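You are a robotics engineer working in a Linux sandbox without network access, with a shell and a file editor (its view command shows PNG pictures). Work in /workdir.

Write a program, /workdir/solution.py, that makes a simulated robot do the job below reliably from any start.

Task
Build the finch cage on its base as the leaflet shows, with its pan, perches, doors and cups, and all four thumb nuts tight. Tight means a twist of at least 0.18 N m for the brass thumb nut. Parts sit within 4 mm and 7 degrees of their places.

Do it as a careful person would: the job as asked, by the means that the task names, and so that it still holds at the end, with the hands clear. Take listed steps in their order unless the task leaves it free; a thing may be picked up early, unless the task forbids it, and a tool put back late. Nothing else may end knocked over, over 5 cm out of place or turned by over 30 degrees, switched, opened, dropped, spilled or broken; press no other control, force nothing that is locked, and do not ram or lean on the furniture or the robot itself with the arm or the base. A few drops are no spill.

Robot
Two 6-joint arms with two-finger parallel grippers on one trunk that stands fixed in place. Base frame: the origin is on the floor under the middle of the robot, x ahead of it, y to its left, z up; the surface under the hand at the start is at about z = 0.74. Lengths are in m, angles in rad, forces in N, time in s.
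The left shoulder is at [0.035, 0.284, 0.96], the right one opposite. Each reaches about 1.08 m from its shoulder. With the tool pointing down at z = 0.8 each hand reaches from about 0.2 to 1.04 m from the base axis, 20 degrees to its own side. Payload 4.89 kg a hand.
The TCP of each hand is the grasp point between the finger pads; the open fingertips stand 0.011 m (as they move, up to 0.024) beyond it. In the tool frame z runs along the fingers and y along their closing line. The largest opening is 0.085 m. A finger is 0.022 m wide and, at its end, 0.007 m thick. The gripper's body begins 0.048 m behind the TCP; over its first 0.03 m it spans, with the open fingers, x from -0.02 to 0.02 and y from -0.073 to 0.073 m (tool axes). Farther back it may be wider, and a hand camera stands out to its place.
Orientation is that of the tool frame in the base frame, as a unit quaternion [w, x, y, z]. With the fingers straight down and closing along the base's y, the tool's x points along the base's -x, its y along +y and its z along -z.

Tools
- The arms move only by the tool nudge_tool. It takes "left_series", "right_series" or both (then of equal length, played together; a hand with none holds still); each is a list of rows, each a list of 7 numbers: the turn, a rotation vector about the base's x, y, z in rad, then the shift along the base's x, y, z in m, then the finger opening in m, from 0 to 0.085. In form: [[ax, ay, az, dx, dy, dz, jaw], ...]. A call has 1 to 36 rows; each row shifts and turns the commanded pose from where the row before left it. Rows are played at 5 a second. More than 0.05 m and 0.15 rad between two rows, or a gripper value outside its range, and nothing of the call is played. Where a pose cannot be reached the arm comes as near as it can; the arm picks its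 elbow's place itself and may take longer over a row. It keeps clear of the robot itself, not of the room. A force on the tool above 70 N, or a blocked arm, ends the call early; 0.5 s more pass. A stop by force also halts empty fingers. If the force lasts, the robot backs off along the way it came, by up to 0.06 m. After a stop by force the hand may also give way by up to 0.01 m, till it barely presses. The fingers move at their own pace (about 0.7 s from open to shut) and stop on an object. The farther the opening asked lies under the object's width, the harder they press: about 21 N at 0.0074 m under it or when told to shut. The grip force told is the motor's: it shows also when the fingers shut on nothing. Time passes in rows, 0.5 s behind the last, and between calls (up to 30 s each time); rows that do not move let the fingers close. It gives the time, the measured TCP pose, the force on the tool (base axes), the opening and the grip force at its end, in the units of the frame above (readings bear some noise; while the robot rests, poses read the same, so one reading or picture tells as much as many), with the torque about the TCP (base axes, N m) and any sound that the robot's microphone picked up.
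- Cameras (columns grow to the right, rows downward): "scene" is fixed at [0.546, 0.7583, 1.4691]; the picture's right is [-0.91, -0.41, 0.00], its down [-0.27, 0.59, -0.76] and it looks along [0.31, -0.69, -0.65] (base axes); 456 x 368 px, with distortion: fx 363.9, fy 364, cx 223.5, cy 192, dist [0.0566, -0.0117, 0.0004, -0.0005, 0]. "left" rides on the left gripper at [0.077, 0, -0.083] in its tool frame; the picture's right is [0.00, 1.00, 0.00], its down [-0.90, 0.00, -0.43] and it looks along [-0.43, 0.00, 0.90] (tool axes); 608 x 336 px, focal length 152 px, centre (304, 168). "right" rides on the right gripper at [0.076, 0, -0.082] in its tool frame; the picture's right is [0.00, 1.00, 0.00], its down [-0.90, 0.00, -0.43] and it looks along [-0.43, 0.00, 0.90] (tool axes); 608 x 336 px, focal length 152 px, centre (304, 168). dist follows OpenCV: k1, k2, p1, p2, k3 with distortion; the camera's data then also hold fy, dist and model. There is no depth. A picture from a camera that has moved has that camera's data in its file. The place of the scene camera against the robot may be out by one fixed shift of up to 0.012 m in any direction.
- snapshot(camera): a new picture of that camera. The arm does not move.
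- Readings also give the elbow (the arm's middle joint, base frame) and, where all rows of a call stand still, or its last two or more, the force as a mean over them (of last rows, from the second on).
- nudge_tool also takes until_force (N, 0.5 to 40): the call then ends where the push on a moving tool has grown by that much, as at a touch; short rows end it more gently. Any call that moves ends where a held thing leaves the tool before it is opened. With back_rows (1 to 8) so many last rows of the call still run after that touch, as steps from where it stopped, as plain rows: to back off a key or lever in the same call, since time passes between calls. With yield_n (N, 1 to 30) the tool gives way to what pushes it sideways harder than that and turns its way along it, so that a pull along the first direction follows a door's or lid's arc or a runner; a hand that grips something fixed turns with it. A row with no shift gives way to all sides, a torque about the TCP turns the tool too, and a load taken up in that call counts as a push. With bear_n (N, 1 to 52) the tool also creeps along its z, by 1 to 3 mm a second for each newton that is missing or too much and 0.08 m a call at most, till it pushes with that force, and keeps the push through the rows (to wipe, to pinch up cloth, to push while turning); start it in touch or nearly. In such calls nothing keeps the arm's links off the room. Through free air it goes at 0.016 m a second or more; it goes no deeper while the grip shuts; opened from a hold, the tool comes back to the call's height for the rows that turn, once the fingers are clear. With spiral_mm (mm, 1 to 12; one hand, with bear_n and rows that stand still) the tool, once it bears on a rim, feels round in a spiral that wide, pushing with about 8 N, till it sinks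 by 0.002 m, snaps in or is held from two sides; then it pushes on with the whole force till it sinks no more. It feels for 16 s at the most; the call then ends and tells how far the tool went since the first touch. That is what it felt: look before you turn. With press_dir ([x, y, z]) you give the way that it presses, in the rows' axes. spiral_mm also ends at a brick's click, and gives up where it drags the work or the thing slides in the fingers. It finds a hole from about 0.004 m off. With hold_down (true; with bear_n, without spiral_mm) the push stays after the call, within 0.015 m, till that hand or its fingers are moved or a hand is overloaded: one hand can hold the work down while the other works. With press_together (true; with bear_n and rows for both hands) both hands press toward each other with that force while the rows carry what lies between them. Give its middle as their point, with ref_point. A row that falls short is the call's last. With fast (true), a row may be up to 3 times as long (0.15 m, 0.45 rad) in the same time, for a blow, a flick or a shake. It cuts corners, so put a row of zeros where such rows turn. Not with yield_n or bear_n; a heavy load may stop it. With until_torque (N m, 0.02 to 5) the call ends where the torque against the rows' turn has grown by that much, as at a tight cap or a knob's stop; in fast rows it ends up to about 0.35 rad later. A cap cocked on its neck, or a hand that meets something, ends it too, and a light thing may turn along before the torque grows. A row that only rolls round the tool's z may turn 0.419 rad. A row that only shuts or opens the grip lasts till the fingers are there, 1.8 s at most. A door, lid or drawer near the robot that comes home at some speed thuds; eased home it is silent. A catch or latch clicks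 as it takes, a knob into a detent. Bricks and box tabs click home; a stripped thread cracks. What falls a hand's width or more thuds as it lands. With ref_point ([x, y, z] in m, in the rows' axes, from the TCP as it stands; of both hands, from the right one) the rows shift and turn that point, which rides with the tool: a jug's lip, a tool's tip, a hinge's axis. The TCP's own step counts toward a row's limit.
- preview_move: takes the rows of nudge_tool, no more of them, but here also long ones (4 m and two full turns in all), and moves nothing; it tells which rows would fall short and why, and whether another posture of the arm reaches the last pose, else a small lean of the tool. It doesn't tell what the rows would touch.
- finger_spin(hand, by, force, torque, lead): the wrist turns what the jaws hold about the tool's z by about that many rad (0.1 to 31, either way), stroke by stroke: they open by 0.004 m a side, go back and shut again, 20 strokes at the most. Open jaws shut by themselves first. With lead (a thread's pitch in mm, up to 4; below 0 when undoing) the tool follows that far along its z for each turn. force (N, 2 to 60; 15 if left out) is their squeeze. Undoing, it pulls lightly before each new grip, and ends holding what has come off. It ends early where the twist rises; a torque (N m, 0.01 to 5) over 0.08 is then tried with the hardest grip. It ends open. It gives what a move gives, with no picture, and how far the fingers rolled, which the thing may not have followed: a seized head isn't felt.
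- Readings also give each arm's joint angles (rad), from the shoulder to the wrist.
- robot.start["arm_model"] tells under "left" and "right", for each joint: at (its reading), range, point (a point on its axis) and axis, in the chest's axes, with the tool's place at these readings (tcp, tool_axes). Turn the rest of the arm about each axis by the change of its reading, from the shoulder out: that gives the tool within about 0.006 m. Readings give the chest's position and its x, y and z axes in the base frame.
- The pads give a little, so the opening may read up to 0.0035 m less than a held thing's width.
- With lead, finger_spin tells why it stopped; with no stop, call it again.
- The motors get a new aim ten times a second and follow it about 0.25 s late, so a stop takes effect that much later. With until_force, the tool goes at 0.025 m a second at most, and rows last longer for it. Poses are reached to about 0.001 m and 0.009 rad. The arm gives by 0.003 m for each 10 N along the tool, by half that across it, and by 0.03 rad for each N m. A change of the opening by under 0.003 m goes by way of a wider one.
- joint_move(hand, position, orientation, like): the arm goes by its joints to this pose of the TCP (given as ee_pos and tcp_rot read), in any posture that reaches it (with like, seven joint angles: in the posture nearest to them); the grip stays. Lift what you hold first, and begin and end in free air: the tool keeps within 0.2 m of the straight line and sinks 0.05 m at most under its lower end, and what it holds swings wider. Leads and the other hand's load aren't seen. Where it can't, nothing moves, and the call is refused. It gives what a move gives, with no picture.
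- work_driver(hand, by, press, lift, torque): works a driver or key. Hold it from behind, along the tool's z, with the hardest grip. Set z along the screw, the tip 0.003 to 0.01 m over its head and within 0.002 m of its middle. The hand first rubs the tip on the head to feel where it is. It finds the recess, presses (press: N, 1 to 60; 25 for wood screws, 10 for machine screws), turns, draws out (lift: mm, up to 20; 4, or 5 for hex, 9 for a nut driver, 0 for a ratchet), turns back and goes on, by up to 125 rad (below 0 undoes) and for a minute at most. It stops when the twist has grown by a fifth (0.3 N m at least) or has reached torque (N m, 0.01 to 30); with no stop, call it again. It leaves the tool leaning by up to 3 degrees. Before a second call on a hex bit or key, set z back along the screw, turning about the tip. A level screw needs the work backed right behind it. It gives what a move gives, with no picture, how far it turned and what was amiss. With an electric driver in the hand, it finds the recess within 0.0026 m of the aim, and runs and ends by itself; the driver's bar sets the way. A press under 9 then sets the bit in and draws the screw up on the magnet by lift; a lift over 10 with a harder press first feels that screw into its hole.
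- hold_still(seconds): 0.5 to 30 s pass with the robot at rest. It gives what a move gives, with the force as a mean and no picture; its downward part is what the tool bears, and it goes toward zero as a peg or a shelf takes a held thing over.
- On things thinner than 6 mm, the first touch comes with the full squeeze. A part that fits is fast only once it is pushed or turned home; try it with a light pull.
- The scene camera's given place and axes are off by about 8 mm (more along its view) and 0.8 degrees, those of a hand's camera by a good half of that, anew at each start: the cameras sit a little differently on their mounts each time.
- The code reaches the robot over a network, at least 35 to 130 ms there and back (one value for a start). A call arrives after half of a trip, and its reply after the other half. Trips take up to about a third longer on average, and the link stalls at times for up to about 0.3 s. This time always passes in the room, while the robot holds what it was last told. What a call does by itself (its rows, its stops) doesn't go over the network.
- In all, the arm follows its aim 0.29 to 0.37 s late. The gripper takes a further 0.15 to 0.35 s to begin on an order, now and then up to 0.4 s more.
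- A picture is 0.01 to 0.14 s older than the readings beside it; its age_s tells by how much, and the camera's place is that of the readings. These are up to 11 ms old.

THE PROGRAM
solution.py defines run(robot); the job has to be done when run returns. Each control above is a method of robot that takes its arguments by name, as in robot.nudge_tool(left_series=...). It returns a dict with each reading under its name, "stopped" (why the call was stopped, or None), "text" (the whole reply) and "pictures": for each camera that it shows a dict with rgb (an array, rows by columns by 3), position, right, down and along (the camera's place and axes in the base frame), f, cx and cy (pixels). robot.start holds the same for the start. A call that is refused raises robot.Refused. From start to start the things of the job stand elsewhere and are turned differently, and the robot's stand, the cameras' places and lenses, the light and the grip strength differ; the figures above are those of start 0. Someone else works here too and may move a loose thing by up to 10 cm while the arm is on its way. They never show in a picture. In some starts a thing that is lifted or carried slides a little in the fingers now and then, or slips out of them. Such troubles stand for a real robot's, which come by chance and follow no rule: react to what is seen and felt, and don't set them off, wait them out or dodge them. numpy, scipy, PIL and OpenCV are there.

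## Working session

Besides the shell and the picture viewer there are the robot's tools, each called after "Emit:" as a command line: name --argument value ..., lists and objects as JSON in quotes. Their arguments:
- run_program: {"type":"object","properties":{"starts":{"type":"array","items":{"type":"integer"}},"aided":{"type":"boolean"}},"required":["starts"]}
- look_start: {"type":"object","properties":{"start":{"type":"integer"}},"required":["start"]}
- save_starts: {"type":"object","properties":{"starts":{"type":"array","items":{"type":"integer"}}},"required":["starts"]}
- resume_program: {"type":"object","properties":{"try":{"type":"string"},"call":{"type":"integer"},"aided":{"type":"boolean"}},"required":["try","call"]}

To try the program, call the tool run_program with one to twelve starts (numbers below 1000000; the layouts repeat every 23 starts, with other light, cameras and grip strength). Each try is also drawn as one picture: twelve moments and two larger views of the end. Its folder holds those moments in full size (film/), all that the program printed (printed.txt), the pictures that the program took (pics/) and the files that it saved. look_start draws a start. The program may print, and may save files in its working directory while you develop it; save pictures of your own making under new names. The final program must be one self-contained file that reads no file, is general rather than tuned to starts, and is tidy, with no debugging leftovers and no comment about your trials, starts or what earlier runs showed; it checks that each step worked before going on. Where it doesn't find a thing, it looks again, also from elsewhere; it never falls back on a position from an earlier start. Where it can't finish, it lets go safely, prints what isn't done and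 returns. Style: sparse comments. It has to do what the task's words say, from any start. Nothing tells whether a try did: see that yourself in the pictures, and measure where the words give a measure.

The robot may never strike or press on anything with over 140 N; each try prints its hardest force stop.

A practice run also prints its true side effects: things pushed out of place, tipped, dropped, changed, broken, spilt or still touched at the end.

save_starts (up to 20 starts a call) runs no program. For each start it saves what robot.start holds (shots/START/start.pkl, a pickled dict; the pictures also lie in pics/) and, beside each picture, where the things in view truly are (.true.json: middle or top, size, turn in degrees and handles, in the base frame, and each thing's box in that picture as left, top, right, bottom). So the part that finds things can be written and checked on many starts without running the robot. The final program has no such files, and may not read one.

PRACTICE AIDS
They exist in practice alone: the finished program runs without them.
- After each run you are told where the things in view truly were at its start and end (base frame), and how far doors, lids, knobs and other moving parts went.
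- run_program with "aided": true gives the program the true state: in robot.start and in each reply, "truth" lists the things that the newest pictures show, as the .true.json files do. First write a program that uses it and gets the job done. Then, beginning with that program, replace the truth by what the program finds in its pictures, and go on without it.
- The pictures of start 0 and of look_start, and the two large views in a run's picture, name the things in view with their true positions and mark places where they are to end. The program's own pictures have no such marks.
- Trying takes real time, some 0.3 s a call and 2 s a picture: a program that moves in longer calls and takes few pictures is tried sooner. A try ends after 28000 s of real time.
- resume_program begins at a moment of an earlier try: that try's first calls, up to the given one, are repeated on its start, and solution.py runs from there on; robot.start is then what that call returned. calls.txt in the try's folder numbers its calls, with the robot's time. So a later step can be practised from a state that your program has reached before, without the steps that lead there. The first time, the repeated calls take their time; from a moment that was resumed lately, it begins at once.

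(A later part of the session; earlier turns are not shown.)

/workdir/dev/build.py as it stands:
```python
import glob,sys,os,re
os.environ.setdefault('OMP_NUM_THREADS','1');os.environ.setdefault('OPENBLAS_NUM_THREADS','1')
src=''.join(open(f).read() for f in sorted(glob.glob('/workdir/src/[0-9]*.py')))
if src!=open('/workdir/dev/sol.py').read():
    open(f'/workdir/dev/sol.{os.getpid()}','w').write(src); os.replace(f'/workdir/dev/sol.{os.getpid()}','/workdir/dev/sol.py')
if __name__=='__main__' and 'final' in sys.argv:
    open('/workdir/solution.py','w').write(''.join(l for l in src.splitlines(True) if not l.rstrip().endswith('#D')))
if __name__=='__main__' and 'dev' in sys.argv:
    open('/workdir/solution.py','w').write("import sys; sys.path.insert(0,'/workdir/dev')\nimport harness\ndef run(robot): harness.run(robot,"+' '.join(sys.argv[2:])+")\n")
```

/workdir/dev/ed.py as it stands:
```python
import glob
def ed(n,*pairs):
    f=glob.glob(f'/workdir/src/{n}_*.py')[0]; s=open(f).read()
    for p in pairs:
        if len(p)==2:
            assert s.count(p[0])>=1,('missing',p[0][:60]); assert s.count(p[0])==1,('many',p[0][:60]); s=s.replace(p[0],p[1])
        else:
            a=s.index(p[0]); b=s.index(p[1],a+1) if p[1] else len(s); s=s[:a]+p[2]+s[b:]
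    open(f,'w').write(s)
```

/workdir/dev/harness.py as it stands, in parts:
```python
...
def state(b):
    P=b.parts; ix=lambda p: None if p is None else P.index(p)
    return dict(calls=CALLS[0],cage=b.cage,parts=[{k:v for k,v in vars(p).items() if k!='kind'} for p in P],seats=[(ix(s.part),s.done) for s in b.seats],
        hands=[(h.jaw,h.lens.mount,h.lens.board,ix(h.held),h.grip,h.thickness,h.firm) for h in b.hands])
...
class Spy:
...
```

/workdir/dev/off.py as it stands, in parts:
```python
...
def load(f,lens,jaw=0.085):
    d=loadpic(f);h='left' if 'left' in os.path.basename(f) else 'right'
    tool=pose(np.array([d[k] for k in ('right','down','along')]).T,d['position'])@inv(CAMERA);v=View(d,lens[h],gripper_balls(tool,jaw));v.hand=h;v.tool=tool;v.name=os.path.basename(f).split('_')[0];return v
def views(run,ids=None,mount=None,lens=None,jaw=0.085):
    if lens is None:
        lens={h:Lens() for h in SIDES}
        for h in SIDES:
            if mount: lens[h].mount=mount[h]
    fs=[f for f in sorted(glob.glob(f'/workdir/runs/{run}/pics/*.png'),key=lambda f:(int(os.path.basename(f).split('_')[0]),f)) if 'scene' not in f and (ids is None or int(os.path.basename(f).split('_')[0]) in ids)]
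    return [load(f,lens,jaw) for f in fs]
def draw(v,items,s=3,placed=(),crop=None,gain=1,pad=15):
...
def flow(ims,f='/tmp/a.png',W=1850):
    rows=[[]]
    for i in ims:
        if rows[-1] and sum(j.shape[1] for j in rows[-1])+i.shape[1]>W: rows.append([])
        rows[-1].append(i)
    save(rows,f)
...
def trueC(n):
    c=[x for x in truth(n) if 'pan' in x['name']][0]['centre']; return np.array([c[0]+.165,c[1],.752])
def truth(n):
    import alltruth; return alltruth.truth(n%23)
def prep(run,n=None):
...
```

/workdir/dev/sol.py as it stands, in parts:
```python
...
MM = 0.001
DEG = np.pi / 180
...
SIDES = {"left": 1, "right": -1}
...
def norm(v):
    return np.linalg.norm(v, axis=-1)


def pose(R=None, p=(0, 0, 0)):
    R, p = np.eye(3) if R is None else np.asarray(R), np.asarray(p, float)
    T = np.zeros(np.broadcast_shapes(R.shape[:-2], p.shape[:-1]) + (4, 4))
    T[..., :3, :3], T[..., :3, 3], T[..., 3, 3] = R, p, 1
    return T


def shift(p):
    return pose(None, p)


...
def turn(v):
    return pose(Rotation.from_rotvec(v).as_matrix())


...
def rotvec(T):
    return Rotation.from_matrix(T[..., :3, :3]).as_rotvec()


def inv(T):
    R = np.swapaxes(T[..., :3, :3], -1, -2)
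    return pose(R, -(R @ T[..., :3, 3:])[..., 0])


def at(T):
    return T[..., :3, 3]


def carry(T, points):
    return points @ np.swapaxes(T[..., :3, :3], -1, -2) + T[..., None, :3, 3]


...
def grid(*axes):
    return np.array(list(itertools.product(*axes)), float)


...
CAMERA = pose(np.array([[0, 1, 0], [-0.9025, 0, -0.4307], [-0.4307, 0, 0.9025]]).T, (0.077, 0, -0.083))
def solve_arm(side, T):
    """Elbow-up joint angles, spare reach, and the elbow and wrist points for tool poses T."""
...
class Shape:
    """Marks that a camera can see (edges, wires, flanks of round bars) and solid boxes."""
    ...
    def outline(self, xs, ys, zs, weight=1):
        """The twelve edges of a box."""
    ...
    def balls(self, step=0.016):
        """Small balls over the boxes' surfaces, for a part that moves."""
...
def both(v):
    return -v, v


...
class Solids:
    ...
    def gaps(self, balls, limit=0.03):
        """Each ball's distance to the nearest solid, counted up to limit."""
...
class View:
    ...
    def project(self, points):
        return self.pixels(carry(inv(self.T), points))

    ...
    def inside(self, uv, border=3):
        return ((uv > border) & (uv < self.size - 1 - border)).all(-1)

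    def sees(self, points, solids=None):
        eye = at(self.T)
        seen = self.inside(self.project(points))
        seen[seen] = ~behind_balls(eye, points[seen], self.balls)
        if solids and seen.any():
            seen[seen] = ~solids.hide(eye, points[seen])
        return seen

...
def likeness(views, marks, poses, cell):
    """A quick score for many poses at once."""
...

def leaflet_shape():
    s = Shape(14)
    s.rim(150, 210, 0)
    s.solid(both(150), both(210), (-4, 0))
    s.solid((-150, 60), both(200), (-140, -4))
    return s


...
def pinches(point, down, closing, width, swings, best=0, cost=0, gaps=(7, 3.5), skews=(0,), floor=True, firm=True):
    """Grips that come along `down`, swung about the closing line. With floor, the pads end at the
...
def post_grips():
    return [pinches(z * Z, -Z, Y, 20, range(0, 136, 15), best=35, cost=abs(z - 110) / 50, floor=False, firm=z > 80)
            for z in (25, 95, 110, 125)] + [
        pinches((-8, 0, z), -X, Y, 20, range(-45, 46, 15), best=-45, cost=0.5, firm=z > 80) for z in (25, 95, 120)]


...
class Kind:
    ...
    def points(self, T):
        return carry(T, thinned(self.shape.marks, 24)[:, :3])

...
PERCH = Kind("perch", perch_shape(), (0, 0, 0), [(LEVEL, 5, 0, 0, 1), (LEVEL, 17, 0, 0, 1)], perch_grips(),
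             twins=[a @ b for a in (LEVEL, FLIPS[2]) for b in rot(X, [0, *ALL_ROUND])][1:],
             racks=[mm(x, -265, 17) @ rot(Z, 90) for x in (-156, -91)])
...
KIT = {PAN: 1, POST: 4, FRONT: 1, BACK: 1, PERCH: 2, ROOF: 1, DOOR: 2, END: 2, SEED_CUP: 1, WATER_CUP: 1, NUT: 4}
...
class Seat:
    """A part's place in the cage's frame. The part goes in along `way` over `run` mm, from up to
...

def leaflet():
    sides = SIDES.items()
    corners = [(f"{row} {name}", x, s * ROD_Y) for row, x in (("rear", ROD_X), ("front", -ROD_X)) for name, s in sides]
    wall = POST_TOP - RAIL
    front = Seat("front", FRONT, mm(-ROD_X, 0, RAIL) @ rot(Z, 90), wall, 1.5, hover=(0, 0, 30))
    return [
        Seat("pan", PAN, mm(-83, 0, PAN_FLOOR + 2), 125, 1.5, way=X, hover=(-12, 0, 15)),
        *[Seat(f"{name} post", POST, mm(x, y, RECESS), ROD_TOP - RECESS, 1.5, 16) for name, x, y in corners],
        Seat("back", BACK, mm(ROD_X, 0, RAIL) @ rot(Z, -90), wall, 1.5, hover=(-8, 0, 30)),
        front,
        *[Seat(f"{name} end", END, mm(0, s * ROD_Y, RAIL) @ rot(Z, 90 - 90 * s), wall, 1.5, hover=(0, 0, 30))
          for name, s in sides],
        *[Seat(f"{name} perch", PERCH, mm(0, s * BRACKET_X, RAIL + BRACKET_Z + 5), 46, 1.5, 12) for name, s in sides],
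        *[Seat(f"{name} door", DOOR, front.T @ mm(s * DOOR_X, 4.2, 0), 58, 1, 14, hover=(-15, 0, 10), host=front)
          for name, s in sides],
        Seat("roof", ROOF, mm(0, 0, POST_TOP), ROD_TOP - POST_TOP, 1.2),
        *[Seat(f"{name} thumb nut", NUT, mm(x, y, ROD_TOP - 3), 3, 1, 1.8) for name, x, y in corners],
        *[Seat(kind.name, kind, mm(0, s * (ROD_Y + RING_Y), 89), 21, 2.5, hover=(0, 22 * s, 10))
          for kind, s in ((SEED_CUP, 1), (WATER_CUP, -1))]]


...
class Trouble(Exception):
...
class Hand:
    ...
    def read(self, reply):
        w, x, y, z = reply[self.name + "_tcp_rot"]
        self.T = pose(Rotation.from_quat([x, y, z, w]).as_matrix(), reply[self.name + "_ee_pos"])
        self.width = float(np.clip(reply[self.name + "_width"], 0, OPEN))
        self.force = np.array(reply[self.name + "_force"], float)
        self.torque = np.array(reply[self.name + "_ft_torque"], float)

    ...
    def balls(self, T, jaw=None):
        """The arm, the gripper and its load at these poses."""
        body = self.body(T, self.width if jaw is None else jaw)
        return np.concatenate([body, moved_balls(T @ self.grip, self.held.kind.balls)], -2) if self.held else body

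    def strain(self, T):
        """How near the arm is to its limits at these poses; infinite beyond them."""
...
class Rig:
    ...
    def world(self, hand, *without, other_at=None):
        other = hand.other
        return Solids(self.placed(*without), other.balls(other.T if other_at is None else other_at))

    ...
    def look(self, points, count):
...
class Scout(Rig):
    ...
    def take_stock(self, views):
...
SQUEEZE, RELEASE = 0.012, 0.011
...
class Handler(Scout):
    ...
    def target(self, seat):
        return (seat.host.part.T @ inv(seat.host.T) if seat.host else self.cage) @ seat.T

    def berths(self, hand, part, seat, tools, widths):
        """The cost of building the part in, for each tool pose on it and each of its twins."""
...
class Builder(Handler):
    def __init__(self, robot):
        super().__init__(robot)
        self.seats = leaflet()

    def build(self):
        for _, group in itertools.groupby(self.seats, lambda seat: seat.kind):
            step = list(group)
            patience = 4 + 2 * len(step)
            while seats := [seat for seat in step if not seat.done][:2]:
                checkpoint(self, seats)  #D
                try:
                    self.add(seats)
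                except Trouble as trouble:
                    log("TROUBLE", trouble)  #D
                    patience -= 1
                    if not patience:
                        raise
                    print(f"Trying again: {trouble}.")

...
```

```bash
cd /workdir/dev; cat > stock.py <<'E'
# run take_stock offline on survey pictures; compare with truth; save layouts to dev/layouts.pkl
from off import *
import harness,re
harness.F=open('/dev/null','w')
class R0:
    start=pickle.load(open('/workdir/shots/0/start.pkl','rb')); Refused=RuntimeError
KEY={'pan':'pan','post':'post','front':'front','back':'back','perch':'perch','roof':'roof','door':'door','end':'end','yellow cup':'yellow','blue cup':'blue'}
def boxmid(kind,T):
    B=kind.shape.boxes; return carry(T,((B[:,:3]-B[:,3:6]).min(0)+(B[:,:3]+B[:,3:6]).max(0))[None]/2)[0]
if __name__=='__main__':
  for run in sys.argv[1:]:
    n=int(run.split('start')[1])%23; V,C=prep(run,26); b=Builder(R0); b.cage=C; b.unseen=[]; t=time.time(); b.take_stock(V); out=[]
    for p in b.parts:
        if p.T is None: out.append('NO '+p.kind.name); continue
        if p.kind.name in KEY:
            d,tt=min((norm(boxmid(p.kind,p.T)-x['centre']),x['tilt']) for x in truth(n) if KEY[p.kind.name] in x['name'].split())
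            tilt=np.arccos(min(1,p.T[2,2]))/DEG
            if d>.003 or (abs(tilt-tt)>3 and p.kind is not PERCH): out.append(f'{p.kind.name} off {d*1e3:.0f} t{tilt:.0f}/{tt}')
    print(run,f'{time.time()-t:.0f}s',(at(C)-trueC(n))*1e3,rotvec(C)*1e3,out,flush=True)
    os.makedirs('layouts',exist_ok=True); pickle.dump((C,[p.T for p in b.parts]),open(f'layouts/{n}.pkl','wb'))
E
cat > fake.py <<'E'
# kinematic test of the planner: python3 fake.py layout.. 
from off import *
import harness,traceback
from harness import log
import sol
class Fake:
    Refused=RuntimeError
    def __init__(s):
        s.start=dict(pickle.load(open('/workdir/shots/0/start.pkl','rb'))); s.t=0; s.state=dict(s.start); s.b=None; s.turned=0
    def nudge_tool(s,**kw):
        for h in SIDES:
            if h+'_series' in kw:
                w,x,y,z=s.state[h+'_tcp_rot']; T=pose(Rotation.from_quat([x,y,z,w]).as_matrix(),s.state[h+'_ee_pos']); stop=None
                for r in kw[h+'_series']:
                    k=3 if kw.get('fast') else 1
                    assert norm(r[:3])<=.15*k and norm(r[3:6])<=.05*k,r
                    s.t+=.2
                    if 'until_torque' in kw:
                        s.turned+=norm(r[:3])
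                        if s.turned>6.1*2*np.pi: stop='torque grew'; break
                    T=pose((turn(r[:3])@T)[:3,:3],at(T)+r[3:6])
                hand=[x for x in s.b.hands if x.name==h][0]
                q=Rotation.from_matrix(T[:3,:3]).as_quat(); s.state[h+'_tcp_rot']=[q[3],*q[:3]]; s.state[h+'_ee_pos']=at(T)
                W=[w for w in WIDTHS if abs(max(0,w-SQUEEZE)-r[6])<1e-6]
                s.state[h+'_width']=r[6] if not W else hand.thickness if hand.held else s.want if s.want in W else W[0]
        s.t+=.7
        return dict(s.state,stopped=stop,time_s=s.t)
WIDTHS=sorted({float(w) for k in KIT for w in k.grips['width']})
class B(Builder):
    def snap(s,h): return type('V',(),dict(T=h.T@CAMERA))
    def locate(s,p):
        if p.T is None:
            if p.fell_from is None: raise Trouble('unknown')
            p.T=s.lastT; p.fell_from=None
        v=s.look(p.kind.points(p.T),2)
        if len(v)<2: s.notes.append('fewviews '+p.kind.name)
        return v
    def confirm(s,*a): pass
    def measure(s,*a): pass
    def refit(s,*a): return 1
    def check(s,*a): pass
    def let_go(s,h): s.lastT=h.T@h.grip; super().let_go(h)
    def close_on(s,h,p,T,g): s.fake.want=float(g['width']); s.fake.turned=0; super().close_on(h,p,T,g)
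    def hand_over(s,g,seats): s.notes.append('HO:'+g.held.kind.name); return super().hand_over(g,seats)
    def aim(s,*a):
        r=super().aim(*a)
        if r is None: s.notes.append('noaim')
        return r
    def add(s,seats):
        try: super().add(seats)
        except Trouble as t: s.notes.append(f'[{seats[0].name}: {t}]'); raise
def make(n):
    f=Fake(); b=B(harness.Spy(f)); f.b=b; b.fake=f; b.notes=[]; b.unseen=[]
    b.cage,Ts=pickle.load(open(f'/workdir/dev/layouts/{n}.pkl','rb'))
    for p,T in zip(b.parts,Ts): p.T=T
    return b
def skip(b,seats):
    for h in b.hands: h.held=None
    for s in seats:
        if not s.part: s.part=[p for p in b.parts if p.kind is s.kind and not p.built][0]
        s.part.T=b.target(s); s.part.built=s.done=True
sol.print=lambda *a:None
harness.QUIET=True
if __name__=='__main__':
  only=[a for a in sys.argv[1:] if not a.isdigit()]
  for n in [a for a in sys.argv[1:] if a.isdigit()]:
    harness.F=open(f'/tmp/fake{n}.log','w'); b=make(n); t=time.time(); allseats=b.seats
    for kind,g in itertools.groupby(allseats,lambda s:s.kind):
        b.seats=list(g)
        if not only or any(o in kind.name for o in only):
            try: b.build()
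            except Trouble: b.notes.append('FAILED '+kind.name)
        skip(b,b.seats)
    print(n,f'cpu{time.time()-t:.0f} sim{b.fake.t:.0f}',*[k+(f'x{c}' if (c:=len(list(g)))>1 else '') for k,g in itertools.groupby(b.notes)],flush=True)
E
(python3 stock.py 015_start23 007_start{1,3,4,5,7,9} > /tmp/s1.txt 2>&1 &) ; python3 stock.py 007_start{13,14,17,18,21,22}; sleep 20; cat /tmp/s1.txt; python3 fake.py 0
```

```text
007_start13 31s [-0.07 -0.97 -0.62] [ 0.04 -0.22  1.6 ] ['end off 276 t3/58', 'blue cup off 13 t1/0']
007_start14 30s [ 0.11 -0.59 -1.03] [-0.04 -0.07  1.13] ['NO yellow cup', 'blue cup off 7 t178/0']
007_start17 25s [ 0.84 -0.83 -0.67] [-0.03 -0.2   0.72] []
007_start18 31s [-0.65 -0.28 -1.43] [-0.01 -0.06  2.16] ['blue cup off 12 t71/0']
007_start21 32s [ 0.11 -0.39 -0.83] [ 0.21 -0.08  0.28] ['blue cup off 13 t72/0']
007_start22 29s [-0.32  0.49 -1.65] [ 0.14 -0.08  1.83] ['door off 6 t56/60', 'blue cup off 7 t179/0']
015_start23 34s [-0.24  0.01 -0.85] [ 0.02 -0.3   1.04] []
007_start1 31s [ 0.61  0.24 -1.33] [ 0.21 -0.13  0.52] ['perch off 4 t0/90', 'blue cup off 3 t73/73']
007_start3 33s [ 0.02  0.06 -1.46] [ 0.23 -0.16  1.5 ] []
007_start4 29s [ 0.6   0.01 -1.02] [ 0.11 -0.24  0.33] ['door off 3 t99/90']
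007_start5 29s [ 0.87 -1.1  -1.2 ] [ 0.09 -0.24  0.42] ['door off 3 t50/60']
007_start7 26s [ 0.25  0.27 -1.04] [ 0.31 -0.24  0.65] ['blue cup off 13 t71/0']Traceback (most recent call last):
  File "/workdir/dev/fake.py", line 71, in <module>
    try: b.build()
         ~~~~~~~^^
  File "/workdir/dev/sol.py", line 1811, in build
    self.add(seats)
    ~~~~~~~~^^^^^^^
  File "/workdir/dev/fake.py", line 50, in add
    try: super().add(seats)
         ~~~~~~~~~~~^^^^^^^
  File "/workdir/dev/sol.py", line 1834, in add
    self.put_in(hand, seat, seat.kind.twins[twin])
    ~~~~~~~~~~~^^^^^^^^^^^^^^^^^^^^^^^^^^^^^^^^^^^
  File "/workdir/dev/sol.py", line 1887, in put_in
    self.play(hand, self.sweep(hand, seat, inv(self.target(seat)) @ hand.T[None], True)[1:], until_torque=SNUG)
    ~~~~~~~~~^^^^^^^^^^^^^^^^^^^^^^^^^^^^^^^^^^^^^^^^^^^^^^^^^^^^^^^^^^^^^^^^^^^^^^^^^^^^^^^^^^^^^^^^^^^^^^^^^^
  File "/workdir/dev/sol.py", line 1373, in play
    reply = self.robot.nudge_tool(**{hand.name + "_series": rows.tolist()}, **options)
  File "/workdir/dev/harness.py", line 42, in call
    CALLS[0]+=1; rep=getattr(s.r,n)(**kw); NOW[0]=rep.get('time_s',NOW[0])
                     ~~~~~~~~~~~~~~^^^^^^
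  File "/workdir/dev/fake.py", line 16, in nudge_tool
    assert norm(r[:3])<=.15*k and norm(r[3:6])<=.05*k,r
           ^^^^^^^^^^^^^^^^^^^^^^^^^^^^^^^^^^^^^^^^^^
AssertionError: [5.18e-05, 2.8e-06, -0.1745329, -0.0007302, 0.0008684, -2e-07, 0.0136]
```

```bash
cd /workdir/dev; python3 - <<'E'
from ed import ed
ed(80,("SWEEP_STEP = 10","SWEEP_STEP = 8"),("stroke[:0:-2][::-1]","stroke[:0:-3][::-1]"),("sweep[:reached + 1:2][::-1]","sweep[:reached + 1:3][::-1]"))
E
(python3 fake.py 1 3 4 > /tmp/f1.txt 2>&1 &); python3 fake.py 0 5 7; sleep 5; cat /tmp/f1.txt; grep -v "probe\|left 0\|twist\|left -" /tmp/fake0.log | cut -c1-170
```

```text
0 cpu42 sim764 [rear right post: no hand can get at the post]x12 FAILED post HO:door [rear left thumb nut: the left hand has no free way]x12 FAILED thumb nut noaimx2 fewviews yellow cup [yellow cup: the left hand has no free way] noaimx2 fewviews yellow cup [yellow cup: the left hand has no free way] noaimx2 fewviews yellow cup [yellow cup: the left hand has no free way] noaimx2 fewviews yellow cup [yellow cup: the left hand has no free way] noaimx2 fewviews yellow cup [yellow cup: the left hand has no free way] noaimx2 fewviews yellow cup [yellow cup: the left hand has no free way] FAILED yellow cup noaim
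5 cpu20 sim962 HO:door [left door: the left hand has no free way] HO:doorx2 [rear left thumb nut: the left hand has no free way]x12 FAILED thumb nut [yellow cup: the left hand has no free way]x6 FAILED yellow cup noaim
7 cpu16 sim1145 [rear left post: the left hand has no free way]x5 HO:doorx2
1 cpu31 sim645 HO:end HO:doorx2 [right door: the right hand has no free way] HO:door [right door: the right hand has no free way] HO:door [right door: the right hand has no free way] HO:door [right door: the right hand has no free way] HO:door [right door: the right hand has no free way] HO:door [right door: the right hand has no free way] HO:door [right door: the right hand has no free way] HO:door [right door: the right hand has no free way] FAILED door [rear left thumb nut: the left hand has no free way]x12 FAILED thumb nut noaimx2 fewviews yellow cup [yellow cup: the left hand has no free way] noaimx2 fewviews yellow cup [yellow cup: the left hand has no free way] noaimx2 fewviews yellow cup [yellow cup: the left hand has no free way] noaimx2 fewviews yellow cup [yellow cup: the left hand has no free way] noaimx2 fewviews yellow cup [yellow cup: the left hand has no free way] noaimx2 fewviews yellow cup [yellow cup: the left hand has no free way] FAILED yellow cup noaim
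3 cpu36 sim795 [rear right post: no hand can get at the post]x12 FAILED post HO:doorx2 [rear left thumb nut: the left hand has no free way]x12 FAILED thumb nut noaimx2 fewviews yellow cup [yellow cup: the left hand has no free way] noaimx2 fewviews yellow cup [yellow cup: the left hand has no free way] noaimx2 fewviews yellow cup [yellow cup: the left hand has no free way] noaimx2 fewviews yellow cup [yellow cup: the left hand has no free way] noaimx2 fewviews yellow cup [yellow cup: the left hand has no free way] noaimx2 fewviews yellow cup [yellow cup: the left hand has no free way] FAILED yellow cup noaim
0 == pan 0s cpu1
2 pick pan right 0.53 at[-21.4 0.0 28.6] z[0.3 0.0 -1.0] skew0 open38 world z[0.3 0.0 -1.0] x[-1.0 -0.0 -0.3]
7 put pan right tool z [0.3 0.0 -1.0] x [-1.0 -0.0 -0.3]
14 == rear left post 31s cpu1
16 pick post left 1.94 at[5.2 0.0 118.9] z[-0.5 0.0 -0.9] skew0 open34 world z[-0.0 -0.5 -0.9] x[-0.0 -0.9 0.5]
21 put rear left post left tool z [0.5 0.0 -0.9] x [0.9 0.0 0.5]
29 == rear right post 77s cpu2
31 pick post right 0.87 at[8.9 0.0 115.2] z[-0.9 0.0 -0.5] skew0 open34 world z[0.9 -0.0 -0.5] x[-0.5 0.0 -0.9]
35 put front left post right tool z [0.9 0.0 -0.5] x [-0.5 -0.0 -0.9]
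43 == rear right post 116s cpu2
45 pick post right 0.67 at[7.3 0.0 117.3] z[-0.7 0.0 -0.7] skew0 open34 world z[0.7 0.0 -0.7] x[-0.7 -0.0 -0.7]
49 put front right post right tool z [0.7 0.0 -0.7] x [-0.7 -0.0 -0.7]
56 == rear right post 151s cpu4
58 TROUBLE no hand can get at the post
58 == rear right post 158s cpu6
60 TROUBLE no hand can get at the post
60 == rear right post 164s cpu8
62 TROUBLE no hand can get at the post
62 == rear right post 170s cpu10
64 TROUBLE no hand can get at the post
64 == rear right post 177s cpu12
66 TROUBLE no hand can get at the post
66 == rear right post 182s cpu15
68 TROUBLE no hand can get at the post
68 == rear right post 188s cpu17
70 TROUBLE no hand can get at the post
70 == rear right post 193s cpu19
72 TROUBLE no hand can get at the post
72 == rear right post 199s cpu21
74 TROUBLE no hand can get at the post
74 == rear right post 205s cpu22
76 TROUBLE no hand can get at the post
76 == rear right post 212s cpu24
78 TROUBLE no hand can get at the post
78 == rear right post 218s cpu27
80 TROUBLE no hand can get at the post
80 == back 224s cpu29
82 pick back left 1.46 at[-44.5 -23.8 110.8] z[0.0 0.5 -0.9] skew0 open35 world z[0.5 -0.0 -0.9] x[-0.9 0.0 -0.5]
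86 put back left tool z [0.5 0.0 -0.9] x [-0.9 -0.0 -0.5]
93 == front 257s cpu29
99 put front left tool z [0.5 0.0 -0.9] x [-0.9 -0.0 -0.5]
107 == left end 293s cpu29
113 put left end left tool z [0.4 0.0 -0.9] x [-0.9 -0.0 -0.4]
120 == right end 333s cpu30
122 pick end right 1.00 at[5.1 0.0 142.7] z[-0.4 0.0 -0.9] skew0 open21 world z[0.4 0.9 -0.3] x[-0.9 0.3 -0.4]
127 put right end right tool z [0.4 0.0 -0.9] x [-0.9 -0.0 -0.4]
134 == left perch 376s cpu30
136 pick perch right 0.58 at[-2.3 0.0 16.0] z[0.2 0.0 -1.0] skew0 open24 world z[0.0 0.2 -1.0] x[-0.0 -1.0 -0.2]
140 put left perch right tool z [0.2 0.5 -0.9] x [-1.0 0.1 -0.2]
148 == right perch 411s cpu31
155 put right perch left tool z [0.2 -0.5 -0.9] x [-1.0 -0.1 -0.2]
162 == left door 446s cpu33
168 put left door left tool z [0.7 0.0 -0.7] x [-0.7 -0.0 -0.7]
175 == right door 479s cpu33
177 pick door left 5.19 at[0.0 -10.9 30.0] z[0.0 1.0 0.0] skew0 open74 world z[-0.0 0.0 -1.0] x[-1.0 0.2 0.0]
181 meet [-184.2 9.4 135.5] [-0.1 -0.9 -0.5] at[0.0 29.1 53.5] z[0.0 -0.7 -0.7] skew0 open26 world z[0.4 0.9 -0.2] x[0.3 -0.3 -0.9]
184 meet [-184.2 9.4 135.5] [-0.1 -0.9 -0.5] at[0.0 29.1 53.5] z[0.0 -0.7 -0.7] skew0 open26 world z[0.4 0.9 -0.2] x[0.3 -0.3 -0.9]
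190 put right door right tool z [0.7 0.0 -0.7] x [-0.7 -0.0 -0.7]
197 == roof 537s cpu34
199 pick roof right 0.67 at[6.1 0.0 50.0] z[-0.6 0.0 -0.8] skew0 open32 world z[0.6 0.1 -0.8] x[0.1 -1.0 0.0]
203 put roof right tool z [0.6 0.0 -0.8] x [0.0 -1.0 -0.0]
211 == rear left thumb nut 569s cpu34
213 pick thumb nut right 0.79 at[6.5 0.0 28.1] z[-0.5 0.0 -0.9] skew0 open40 world z[0.5 0.0 -0.9] x[-0.9 -0.1 -0.5]
218 put rear right thumb nut right tool z [0.4 0.4 -0.9] x [-0.6 -0.6 -0.5]
225 sweep right 15 [0.2 0.6 -0.8]
291 tight at -0.01
293 == rear left thumb nut 705s cpu35
299 put front left thumb nut left tool z [0.3 0.0 -1.0] x [-1.0 -0.0 -0.3]
306 sweep left 43 [0.0 0.0 -1.0]
307 TROUBLE the left hand has no free way
307 == rear left thumb nut 738s cpu36
307 sweep left 43 [0.0 0.0 -1.0]
307 TROUBLE the left hand has no free way
307 == rear left thumb nut 738s cpu36
307 sweep left 43 [0.0 0.0 -1.0]
307 TROUBLE the left hand has no free way
307 == rear left thumb nut 738s cpu36
307 sweep left 43 [0.0 0.0 -1.0]
307 TROUBLE the left hand has no free way
307 == rear left thumb nut 738s cpu36
307 sweep left 43 [0.0 0.0 -1.0]
307 TROUBLE the left hand has no free way
307 == rear left thumb nut 738s cpu36
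307 sweep left 43 [0.0 0.0 -1.0]
307 TROUBLE the left hand has no free way
307 == rear left thumb nut 738s cpu36
307 sweep left 43 [0.0 0.0 -1.0]
307 TROUBLE the left hand has no free way
307 == rear left thumb nut 738s cpu36
307 sweep left 43 [0.0 0.0 -1.0]
307 TROUBLE the left hand has no free way
307 == rear left thumb nut 738s cpu36
307 sweep left 43 [0.0 0.0 -1.0]
307 TROUBLE the left hand has no free way
307 == rear left thumb nut 738s cpu36
307 sweep left 43 [0.0 0.0 -1.0]
307 TROUBLE the left hand has no free way
307 == rear left thumb nut 738s cpu37
307 sweep left 43 [0.0 0.0 -1.0]
307 TROUBLE the left hand has no free way
307 == rear left thumb nut 738s cpu37
307 sweep left 43 [0.0 0.0 -1.0]
307 TROUBLE the left hand has no free way
307 == yellow cup 738s cpu37
307 TROUBLE the left hand has no free way
307 == yellow cup 738s cpu38
307 TROUBLE the left hand has no free way
307 == yellow cup 738s cpu38
307 TROUBLE the left hand has no free way
307 == yellow cup 738s cpu39
307 TROUBLE the left hand has no free way
307 == yellow cup 738s cpu40
307 TROUBLE the left hand has no free way
307 == yellow cup 738s cpu41
307 TROUBLE the left hand has no free way
307 == blue cup 738s cpu42
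309 pick blue cup right 0.93 at[4.1 0.0 46.1] z[-0.5 0.0 -0.9] skew0 open57 world z[0.4 -0.3 -0.9] x[-0.7 0.5 -0.5]
313 put blue cup right tool z [-0.0 0.5 -0.9] x [0.0 -0.9 -0.5]
```

```bash
cd /workdir/dev; python3 - <<'E'
from ed import ed
ed(42,("def leaflet",None,'''def leaflet():
    """The steps in their order, each a list of seats that may be filled in any order."""
    def pair(name, kind, place, *entry, **more):
        return [Seat(name.format(side), kind, place(s), *entry, **more) for side, s in SIDES.items()]

    rows, wall = (("rear", ROD_X), ("front", -ROD_X)), POST_TOP - RAIL
    front = Seat("front", FRONT, mm(-ROD_X, 0, RAIL) @ rot(Z, 90), wall, 1.5, hover=(0, 0, 30))
    return [
        [Seat("pan", PAN, mm(-83, 0, PAN_FLOOR + 2), 125, 1.5, way=X, hover=(-12, 0, 15))],
        *[pair(row + " {} post", POST, lambda s: mm(x, s * ROD_Y, RECESS), ROD_TOP - RECESS, 1.5, 16) for row, x in rows],
        [Seat("back", BACK, mm(ROD_X, 0, RAIL) @ rot(Z, -90), wall, 1.5, hover=(-8, 0, 30))],
        [front],
        pair("{} end", END, lambda s: mm(0, s * ROD_Y, RAIL) @ rot(Z, 90 - 90 * s), wall, 1.5, hover=(0, 0, 30)),
        pair("{} perch", PERCH, lambda s: mm(0, s * BRACKET_X, RAIL + BRACKET_Z + 5), 46, 1.5, 12),
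        pair("{} door", DOOR, lambda s: front.T @ mm(s * DOOR_X, 4.2, 0), 58, 1, 14, hover=(-15, 0, 10), host=front),
        [Seat("roof", ROOF, mm(0, 0, POST_TOP), ROD_TOP - POST_TOP, 1.2)],
        *[pair(row + " {} thumb nut", NUT, lambda s: mm(x, s * ROD_Y, ROD_TOP - 3), 3, 1, 1.4) for row, x in rows],
        *[[Seat(kind.name, kind, mm(0, s * (ROD_Y + RING_Y), 89), 21, 2.5, hover=(0, 22 * s, 10))]
          for kind, s in ((SEED_CUP, 1), (WATER_CUP, -1))]]
'''))
ed(80,("        self.seats = leaflet()","        self.steps = leaflet()\n        self.seats = sum(self.steps, [])"),
("        for _, group in itertools.groupby(self.seats, lambda seat: seat.kind):\n            step = list(group)\n","        for step in self.steps:\n"),
("if not seat.done][:2]:","if not seat.done]:"))
s=open('fake.py').read()
s=s.replace("""    for kind,g in itertools.groupby(allseats,lambda s:s.kind):
        b.seats=list(g)""","""    for g in list(b.steps):
        b.seats=g; b.steps=[g]; kind=g[0].kind""")
s=s.replace("        except Trouble as t: s.notes","        except Trouble as t:\n            if os.environ.get('DBG'): raise KeyError(s)\n            s.notes")
open('fake.py','w').write(s)
E
cat > /tmp/t.py <<'E'
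from fake import *
harness.F=open('/dev/null','w')
b=make(3); print(at(b.cage))
part=b.parts[1]
for p in b.parts: p.T=None
for seat in b.steps[1]:
  for h in b.hands:
    print(seat.name,h.name)
    for z in (95,110,125,135):
        g=pinches(z*Z,-Z,Y,20,range(10,91,10),gaps=(7,),floor=False)
        c=b.berths(h,part,seat,g['held'],g['width']).reshape(-1,8)
        print(z,c.min(1),c.argmin(1))
E
PYTHONPATH=. python3 /tmp/t.py
```

```text
Traceback (most recent call last):
  File "/tmp/t.py", line 1, in <module>
    from fake import *
  File "/workdir/dev/fake.py", line 2, in <module>
    from off import *
  File "/workdir/dev/off.py", line 3, in <module>
    from sol import *
  File "/workdir/dev/sol.py", line 9, in <module>
    import cv2
ModuleNotFoundError: No module named 'cv2'
```

```bash
cd /workdir/dev; python3 - < /tmp/t.py
```

```text
[ 0.91 -0.05  0.75]
rear left post left
95 [ inf  inf  inf 0.93  inf  inf  inf  inf  inf] [0 0 0 2 0 0 0 0 0]
110 [ inf  inf  inf 0.95  inf  inf  inf  inf  inf] [0 0 0 2 0 0 0 0 0]
125 [ inf  inf  inf 0.98 0.93  inf  inf  inf  inf] [0 0 0 2 2 0 0 0 0]
135 [ inf  inf  inf 1.   0.92  inf  inf  inf  inf] [0 0 0 2 2 0 0 0 0]
rear left post right
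95 [inf inf inf inf inf inf inf inf inf] [0 0 0 0 0 0 0 0 0]
110 [inf inf inf inf inf inf inf inf inf] [0 0 0 0 0 0 0 0 0]
125 [ inf  inf  inf  inf 1.47  inf  inf  inf  inf] [0 0 0 0 2 0 0 0 0]
135 [inf inf inf inf inf inf inf inf inf] [0 0 0 0 0 0 0 0 0]
rear right post left
95 [inf inf inf inf inf inf inf inf inf] [0 0 0 0 0 0 0 0 0]
110 [inf inf inf inf inf inf inf inf inf] [0 0 0 0 0 0 0 0 0]
125 [inf inf inf inf inf inf inf inf inf] [0 0 0 0 0 0 0 0 0]
135 [inf inf inf inf inf inf inf inf inf] [0 0 0 0 0 0 0 0 0]
rear right post right
95 [inf inf inf inf inf inf inf inf inf] [0 0 0 0 0 0 0 0 0]
110 [inf inf inf inf inf inf inf inf inf] [0 0 0 0 0 0 0 0 0]
125 [inf inf inf inf inf inf inf inf inf] [0 0 0 0 0 0 0 0 0]
135 [inf inf inf inf inf inf inf inf inf] [0 0 0 0 0 0 0 0 0]
```

```bash
cd /workdir/dev; python3 - <<'E'
from off import *
M=pickle.load(open('mounts.pkl','rb'))['005_start2']
ims=[]
for run in ('010_start2','011_start2','012_start2'):
    V=views(run,mount=M)
    for a,b in zip(V,V[1:]):
        if a.hand!=b.hand and int(b.name)==int(a.name)+1:
            for v,o in ((a,b),(b,a)):
                p=at(o.T); d=norm(p-at(v.T)); uv=v.project(p[None])[0]
                if d<.27 and v.sees(p[None])[0] and v.inside(uv,20) and len(ims)<8 and all(abs(d-e)>.002 for e,_ in ims):
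                    s=Shape(5); s.outline(both(12.5),both(12.5),(-25,0))
                    ims.append((d,draw(v,[(s,o.T)],6,crop='auto',gain=2.2,pad=22)))
flow([i for d,i in ims]); print([round(d,2) for d,i in ims], {h:at(M[h])*1e3 for h in M})
E
```

```text
[np.float64(0.22), np.float64(0.24), np.float64(0.19), np.float64(0.18), np.float64(0.2), np.float64(0.22), np.float64(0.23)] {'left': array([ -0.16,   1.14, -10.78]), 'right': array([-2.89,  1.1 ,  6.07])}
```

View /tmp/a.png

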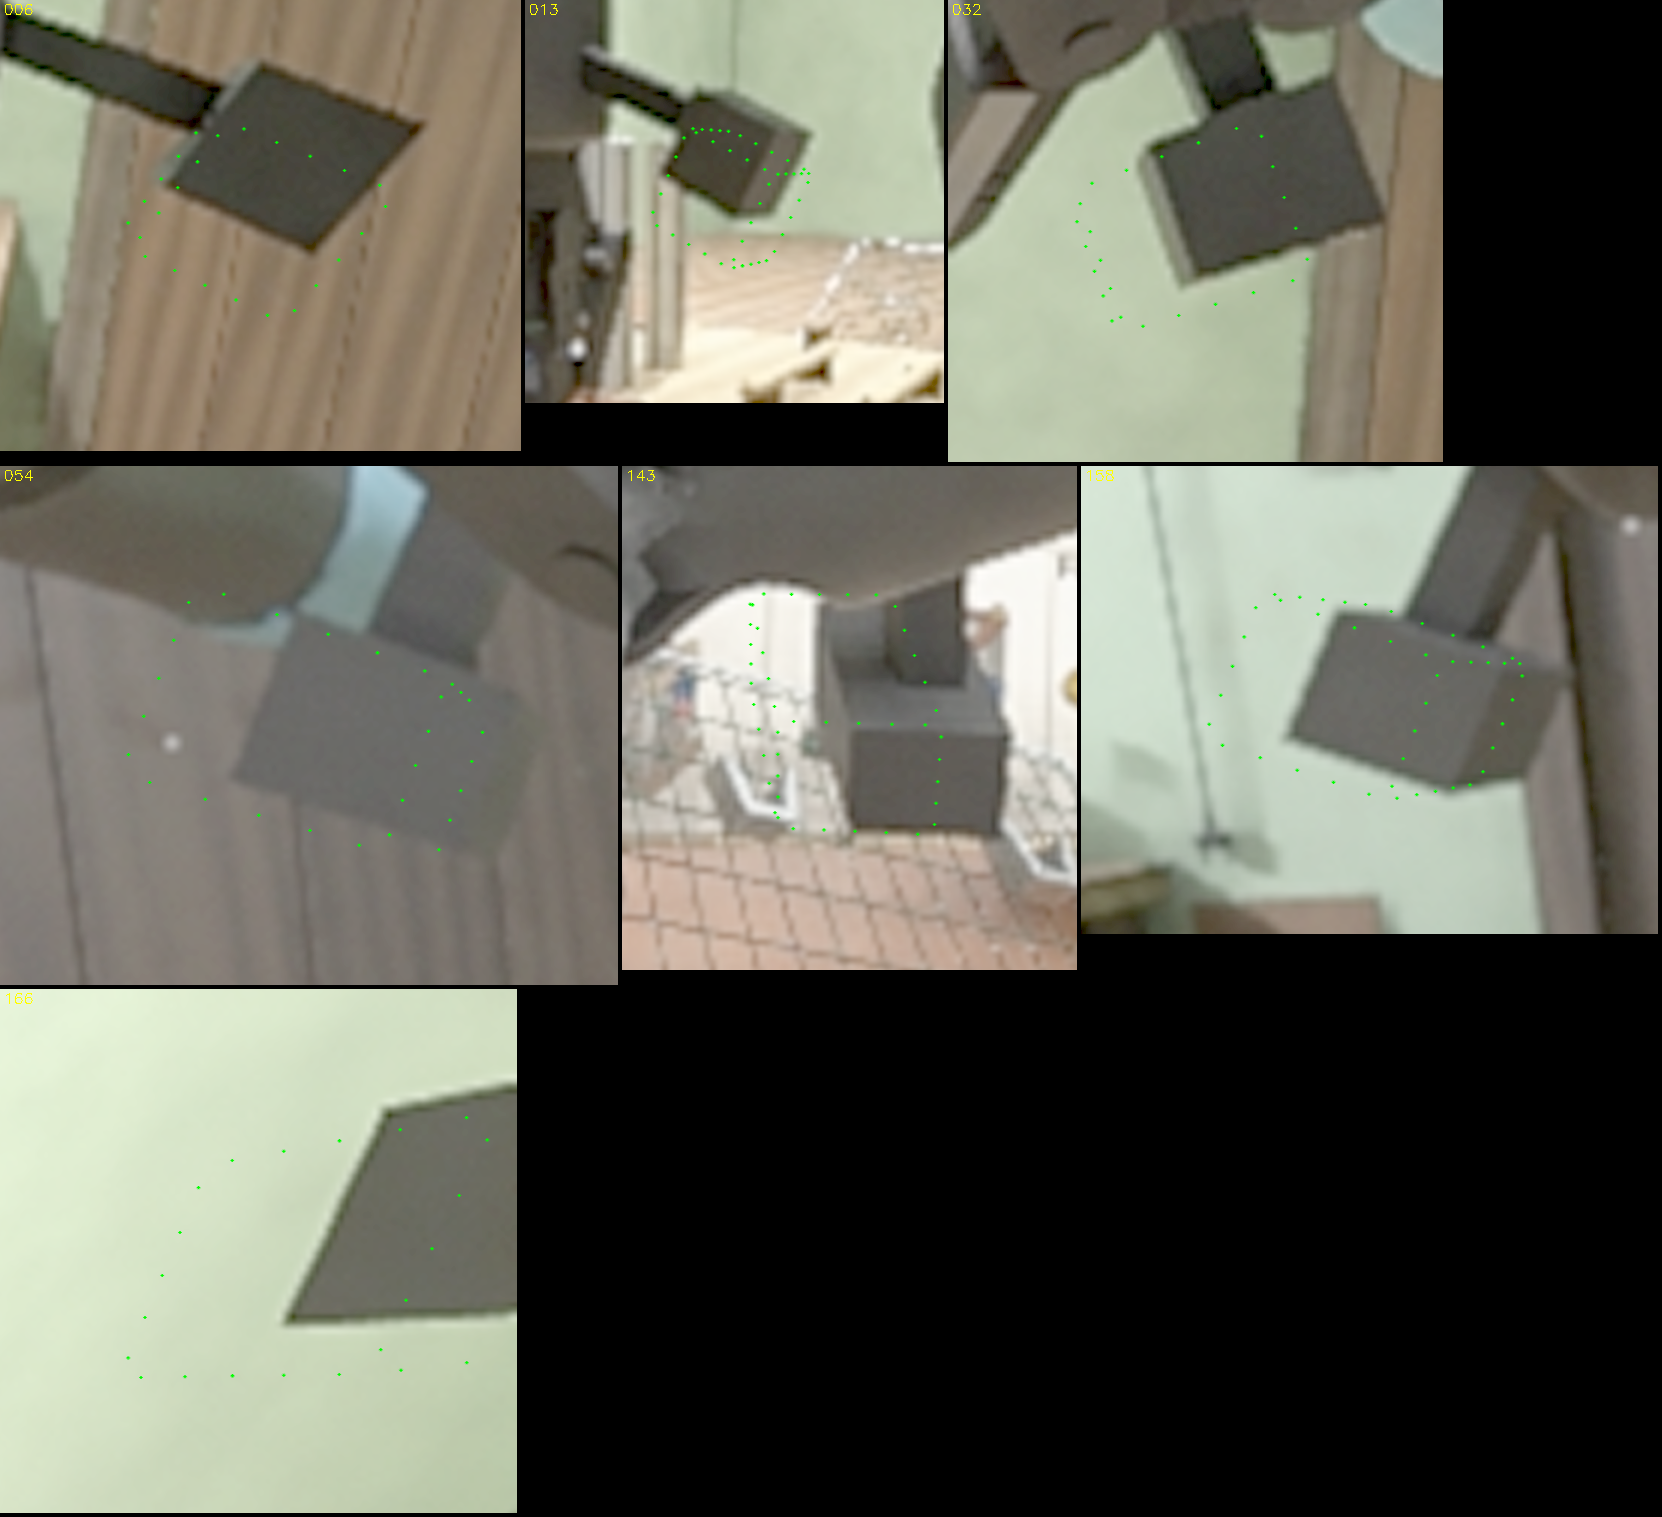

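```bash
cd /workdir/dev; python3 - <<'E'
from off import *
for n in (0,2,5,9):
    s=pickle.load(open(f'/workdir/shots/{n}/start.pkl','rb'))
    for h in SIDES:
        H=Hand(h); H.read(s); d=s['pictures'][h]; G=inv(H.T)@pose(np.array([d[k] for k in ('right','down','along')]).T,d['position']); print(n,h,at(G)*1e3,rotvec(inv(CAMERA)@G)/DEG,d['f'],end=' | ')
    print()
M=pickle.load(open('mounts.pkl','rb'))['005_start2']
S={h:[] for h in SIDES}
s=Shape(4); s.outline(both(12),both(12),both(12))
for run in ('010_start2','011_start2','012_start2'):
    V=views(run,mount=M)
    for a,b in zip(V,V[1:]):
        if a.hand!=b.hand and int(b.name)==int(a.name)+1:
            for v,o in ((a,b),(b,a)):
                p=at(o.T); d=norm(p-at(v.T)); uv=v.project(p[None])[0]
                if d<.4 and v.sees(p[None])[0] and v.inside(uv,20): S[o.hand].append((v,o))
for h in SIDES:
    P=grid(range(-10,11,2),range(-10,11,2),range(-44,1,2))*MM
    sc=sum(likeness([v],s.marks,o.given@shift(P),2) for v,o in S[h])
    print(h,[v.name for v,o in S[h]],P[np.argsort(-sc)[:3]]*1e3 if S[h] else '')
E
```

```text
0 left [ 77.4  -0.4 -82.6] [-0.01 -0.    0.03] 151.6 | 0 right [ 76.6   0.2 -80.9] [ 0.   -0.    0.02] 151.6 | 
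2 left [ 77.7  -0.1 -82.7] [0.07 0.04 0.08] 151.6 | 2 right [ 76.8    0.04 -81.6 ] [0.08 0.11 0.1 ] 151.6 | 
5 left [ 76.1  -0.4 -82.7] [-0.05 -0.05  0.05] 151.6 | 5 right [ 77.   -0.4 -81.2] [-0.04 -0.06  0.06] 151.6 | 
9 left [ 76.9  -0.4 -82.9] [-0.01  0.05 -0.04] 151.6 | 9 right [ 76.7   0.4 -81.5] [ 0.02  0.1  -0.03] 151.6 | 
left ['054', '096', '114', '117', '158', '162', '167'] [[  2.   4. -16.]
 [  0.   4. -16.]
 [ -2.   4. -14.]]
right ['006', '009', '013', '018', '032', '074', '136', '143', '146', '166'] [[  0.   4. -16.]
 [ -2.   4. -18.]
 [  0.   4. -18.]]
```

```bash
cd /workdir/dev; python3 - <<'E'
from ed import ed
ed(10,("(62, 0, -120, 14)]\n    body += [(82 + 9 * a, 11 * b, -94 + 4.5 * a, 17) for a in (1, -1) for b in (1, -1)]","(54, 0, -111, 13), (80, 0, -98.5, 22)]"),
("[-2.9, -1.6, 0.0, -1.1, 0.25, -2.98]","[-2.9, -1.6, 0.0, -1.12, 0.22, -3.045]"),("[2.9, 1.9, 2.78, 4.68, 2.89, 2.98]","[2.9, 1.9, 2.8, 4.7, 2.92, 3.045]"))
ed(50,("    def strain(self, T):","    def strain(self, T, reserve=1):"),
("np.where((spare > 0.004) & (to_limit > 0) & ~folded, cost, np.inf)","np.where((spare > 0.001 + 0.004 * reserve) & (to_limit > 0.025 * reserve) & ~folded, cost, np.inf)"),
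(".min((-1, -2)) < 0.115",".min((-1, -2)) < 0.11 + 0.01 * reserve"),
("np.isfinite(hand.strain(poses)) & (world","np.isfinite(hand.strain(poses, 0)) & (world"))
ed(41,("def post_grips","def bracket",'''def post_grips():
    swings = [0, *range(15, 51, 5), *range(60, 136, 15)]
    return [pinches(z * Z, -Z, Y, 20, swings, best=35, cost=abs(z - 110) / 60, floor=False, firm=z > 80)
            for z in (25, 95, 110, 125, 135)] + [
        pinches((-8, 0, z), -X, Y, 20, range(-60, 46, 15), best=-45, cost=0.5, firm=z > 80) for z in (25, 95, 125)]


'''))
E
cat > /tmp/t.py <<'E'
from fake import *
import sol
os.environ['DBG']='1'
orig=sol.route
def spy(hand,goal,jaw,world,random):
    r=orig(hand,goal,jaw,world,random)
    if r is None:
        E=np.array([hand.T,goal]); g=world.gaps(hand.balls(E,jaw)); print('NOROUTE',traceback.extract_stack()[-3].name,hand.name,(at(E)-at(b.cage))*1e3,solve_arm(hand.side,E)[0],hand.strain(E,0),g.min(1)*1e3,g.argmin(1),(at(hand.other.T)-at(b.cage))*1e3,sep=' ')
    return r
sol.route=spy
harness.F=open('/dev/null','w')
for n in LAY:
    b=make(n)
    try: b.build(); print(n,'ok',b.notes)
    except KeyError as e: print(n,e.__context__,[s.name for s in b.seats if not s.done][0])
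E
( (echo "LAY=(0,3,7)"; cat /tmp/t.py) | python3 - > /tmp/f1.txt &) ; (echo "LAY=(1,5,4,17)"; cat /tmp/t.py) | python3 -; sleep 3; cat /tmp/f1.txt
```

```text
NOROUTE pick_up right [[  -2.06 -220.13  147.16]
 [ -47.95 -225.97  140.12]] [[0.4  0.96 1.18 2.68 2.36 0.87]
 [0.28 0.85 1.66 3.54 1.81 0.14]] [0.1  0.05] [ 2.75 19.74] [26 15] [ 44.29  99.98 193.4 ]
NOROUTE pick_up right [[  -2.06 -220.13  147.16]
 [ -47.95 -225.97  140.12]] [[0.4  0.96 1.18 2.68 2.36 0.87]
 [0.28 0.85 1.66 3.54 1.81 0.14]] [0.1  0.05] [ 2.75 19.74] [26 15] [-240.61  279.76  309.33]
1 the right hand has no free way front left post
NOROUTE pick_up right [[  -1.79 -219.76  146.97]
 [ -47.77 -225.37  139.8 ]] [[0.28 0.88 1.36 2.89 2.29 0.72]
 [0.11 0.8  1.79 3.64 1.67 0.06]] [0.08 0.05] [ 2.59 19.74] [26 15] [ 34.76 100.   188.95]
NOROUTE pick_up right [[  -1.79 -219.76  146.97]
 [ -47.77 -225.37  139.8 ]] [[0.28 0.88 1.36 2.89 2.29 0.72]
 [0.11 0.8  1.79 3.64 1.67 0.06]] [0.08 0.05] [ 2.59 19.74] [26 15] [-240.87  381.1   309.2 ]
5 the right hand has no free way rear right post
NOROUTE aim left [[  41.01  235.51  384.05]
 [ -61.03 -245.01  109.84]] [[-0.09  0.81  0.89  1.91  0.39 -1.34]
 [ 0.7   1.57  0.31  3.13  1.68 -1.04]] [0.24 0.53] [30.   20.19] [ 0 10] [ 26.16  99.99 182.92]
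NOROUTE pick_up left [[ -3.25 284.03 147.11]
 [-41.11 288.04 148.99]] [[0.26 0.85 1.48 3.16 2.04 0.4 ]
 [0.16 0.73 1.7  3.3  1.67 0.08]] [0.06 0.05] [ 3.93 15.33] [16  0] [  44.36 -100.01  193.38]
NOROUTE tighten left [[-53.37 111.28 262.74]
 [-65.08  99.96 237.01]] [[ 0.28  1.2   0.    1.06  1.35 -2.11]
 [ 0.36  0.95  0.57  1.52  1.57  3.01]] [ inf 0.68] [30.   13.19] [0 0] [-240.6  -280.01  309.02]
NOROUTE tighten left [[-53.37 111.28 262.74]
 [-65.08  99.96 237.01]] [[ 0.28  1.2   0.    1.06  1.35 -2.11]
 [ 0.36  0.95  0.57  1.52  1.57  3.01]] [ inf 0.68] [30.   13.19] [0 0] [-240.6  -280.01  309.02]
4 the left hand has no free way front left thumb nut
NOROUTE aim right [[ -35.58   -0.02  261.4 ]
 [-209.49  235.37   67.01]] [[ 0.47  0.8   1.03  2.41  1.84 -1.18]
 [ 0.71  1.04  1.04  2.54  1.53 -1.34]] [0.08 0.08] [28.99 26.27] [15 69] [-16.76  94.77 423.74]
NOROUTE park right [[-209.49  235.37   67.01]
 [-240.84 -429.17  308.67]] [[ 0.71  1.04  1.04  2.54  1.53 -1.34]
 [-0.19  0.02  1.85  2.13  1.52 -0.19]] [0.08 0.05] [24.57 30.  ] [52  0] [-106.3   188.17   67.01]
17 the right hand has no free way rear left thumb nut
0 ok ['HO:door']
3 ok ['HO:door', 'HO:door']
NOROUTE pick_up left [[  0.54 294.01 146.83]
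 [-41.47 287.45 148.46]] [[-0.18  0.79  1.49  2.7   0.72 -1.03]
 [ 0.08  0.7   1.76  3.34  1.61  0.02]] [0.09 0.05] [ 3.01 15.33] [25  0] [  65.06 -152.24  166.83]
NOROUTE pick_up left [[  0.54 294.01 146.83]
 [-41.47 287.45 148.46]] [[-0.18  0.79  1.49  2.7   0.72 -1.03]
 [ 0.08  0.7   1.76  3.34  1.61  0.02]] [0.09 0.05] [ 3.01 15.33] [25  0] [-240.25 -330.27  309.04]
7 the left hand has no free way front left post
```

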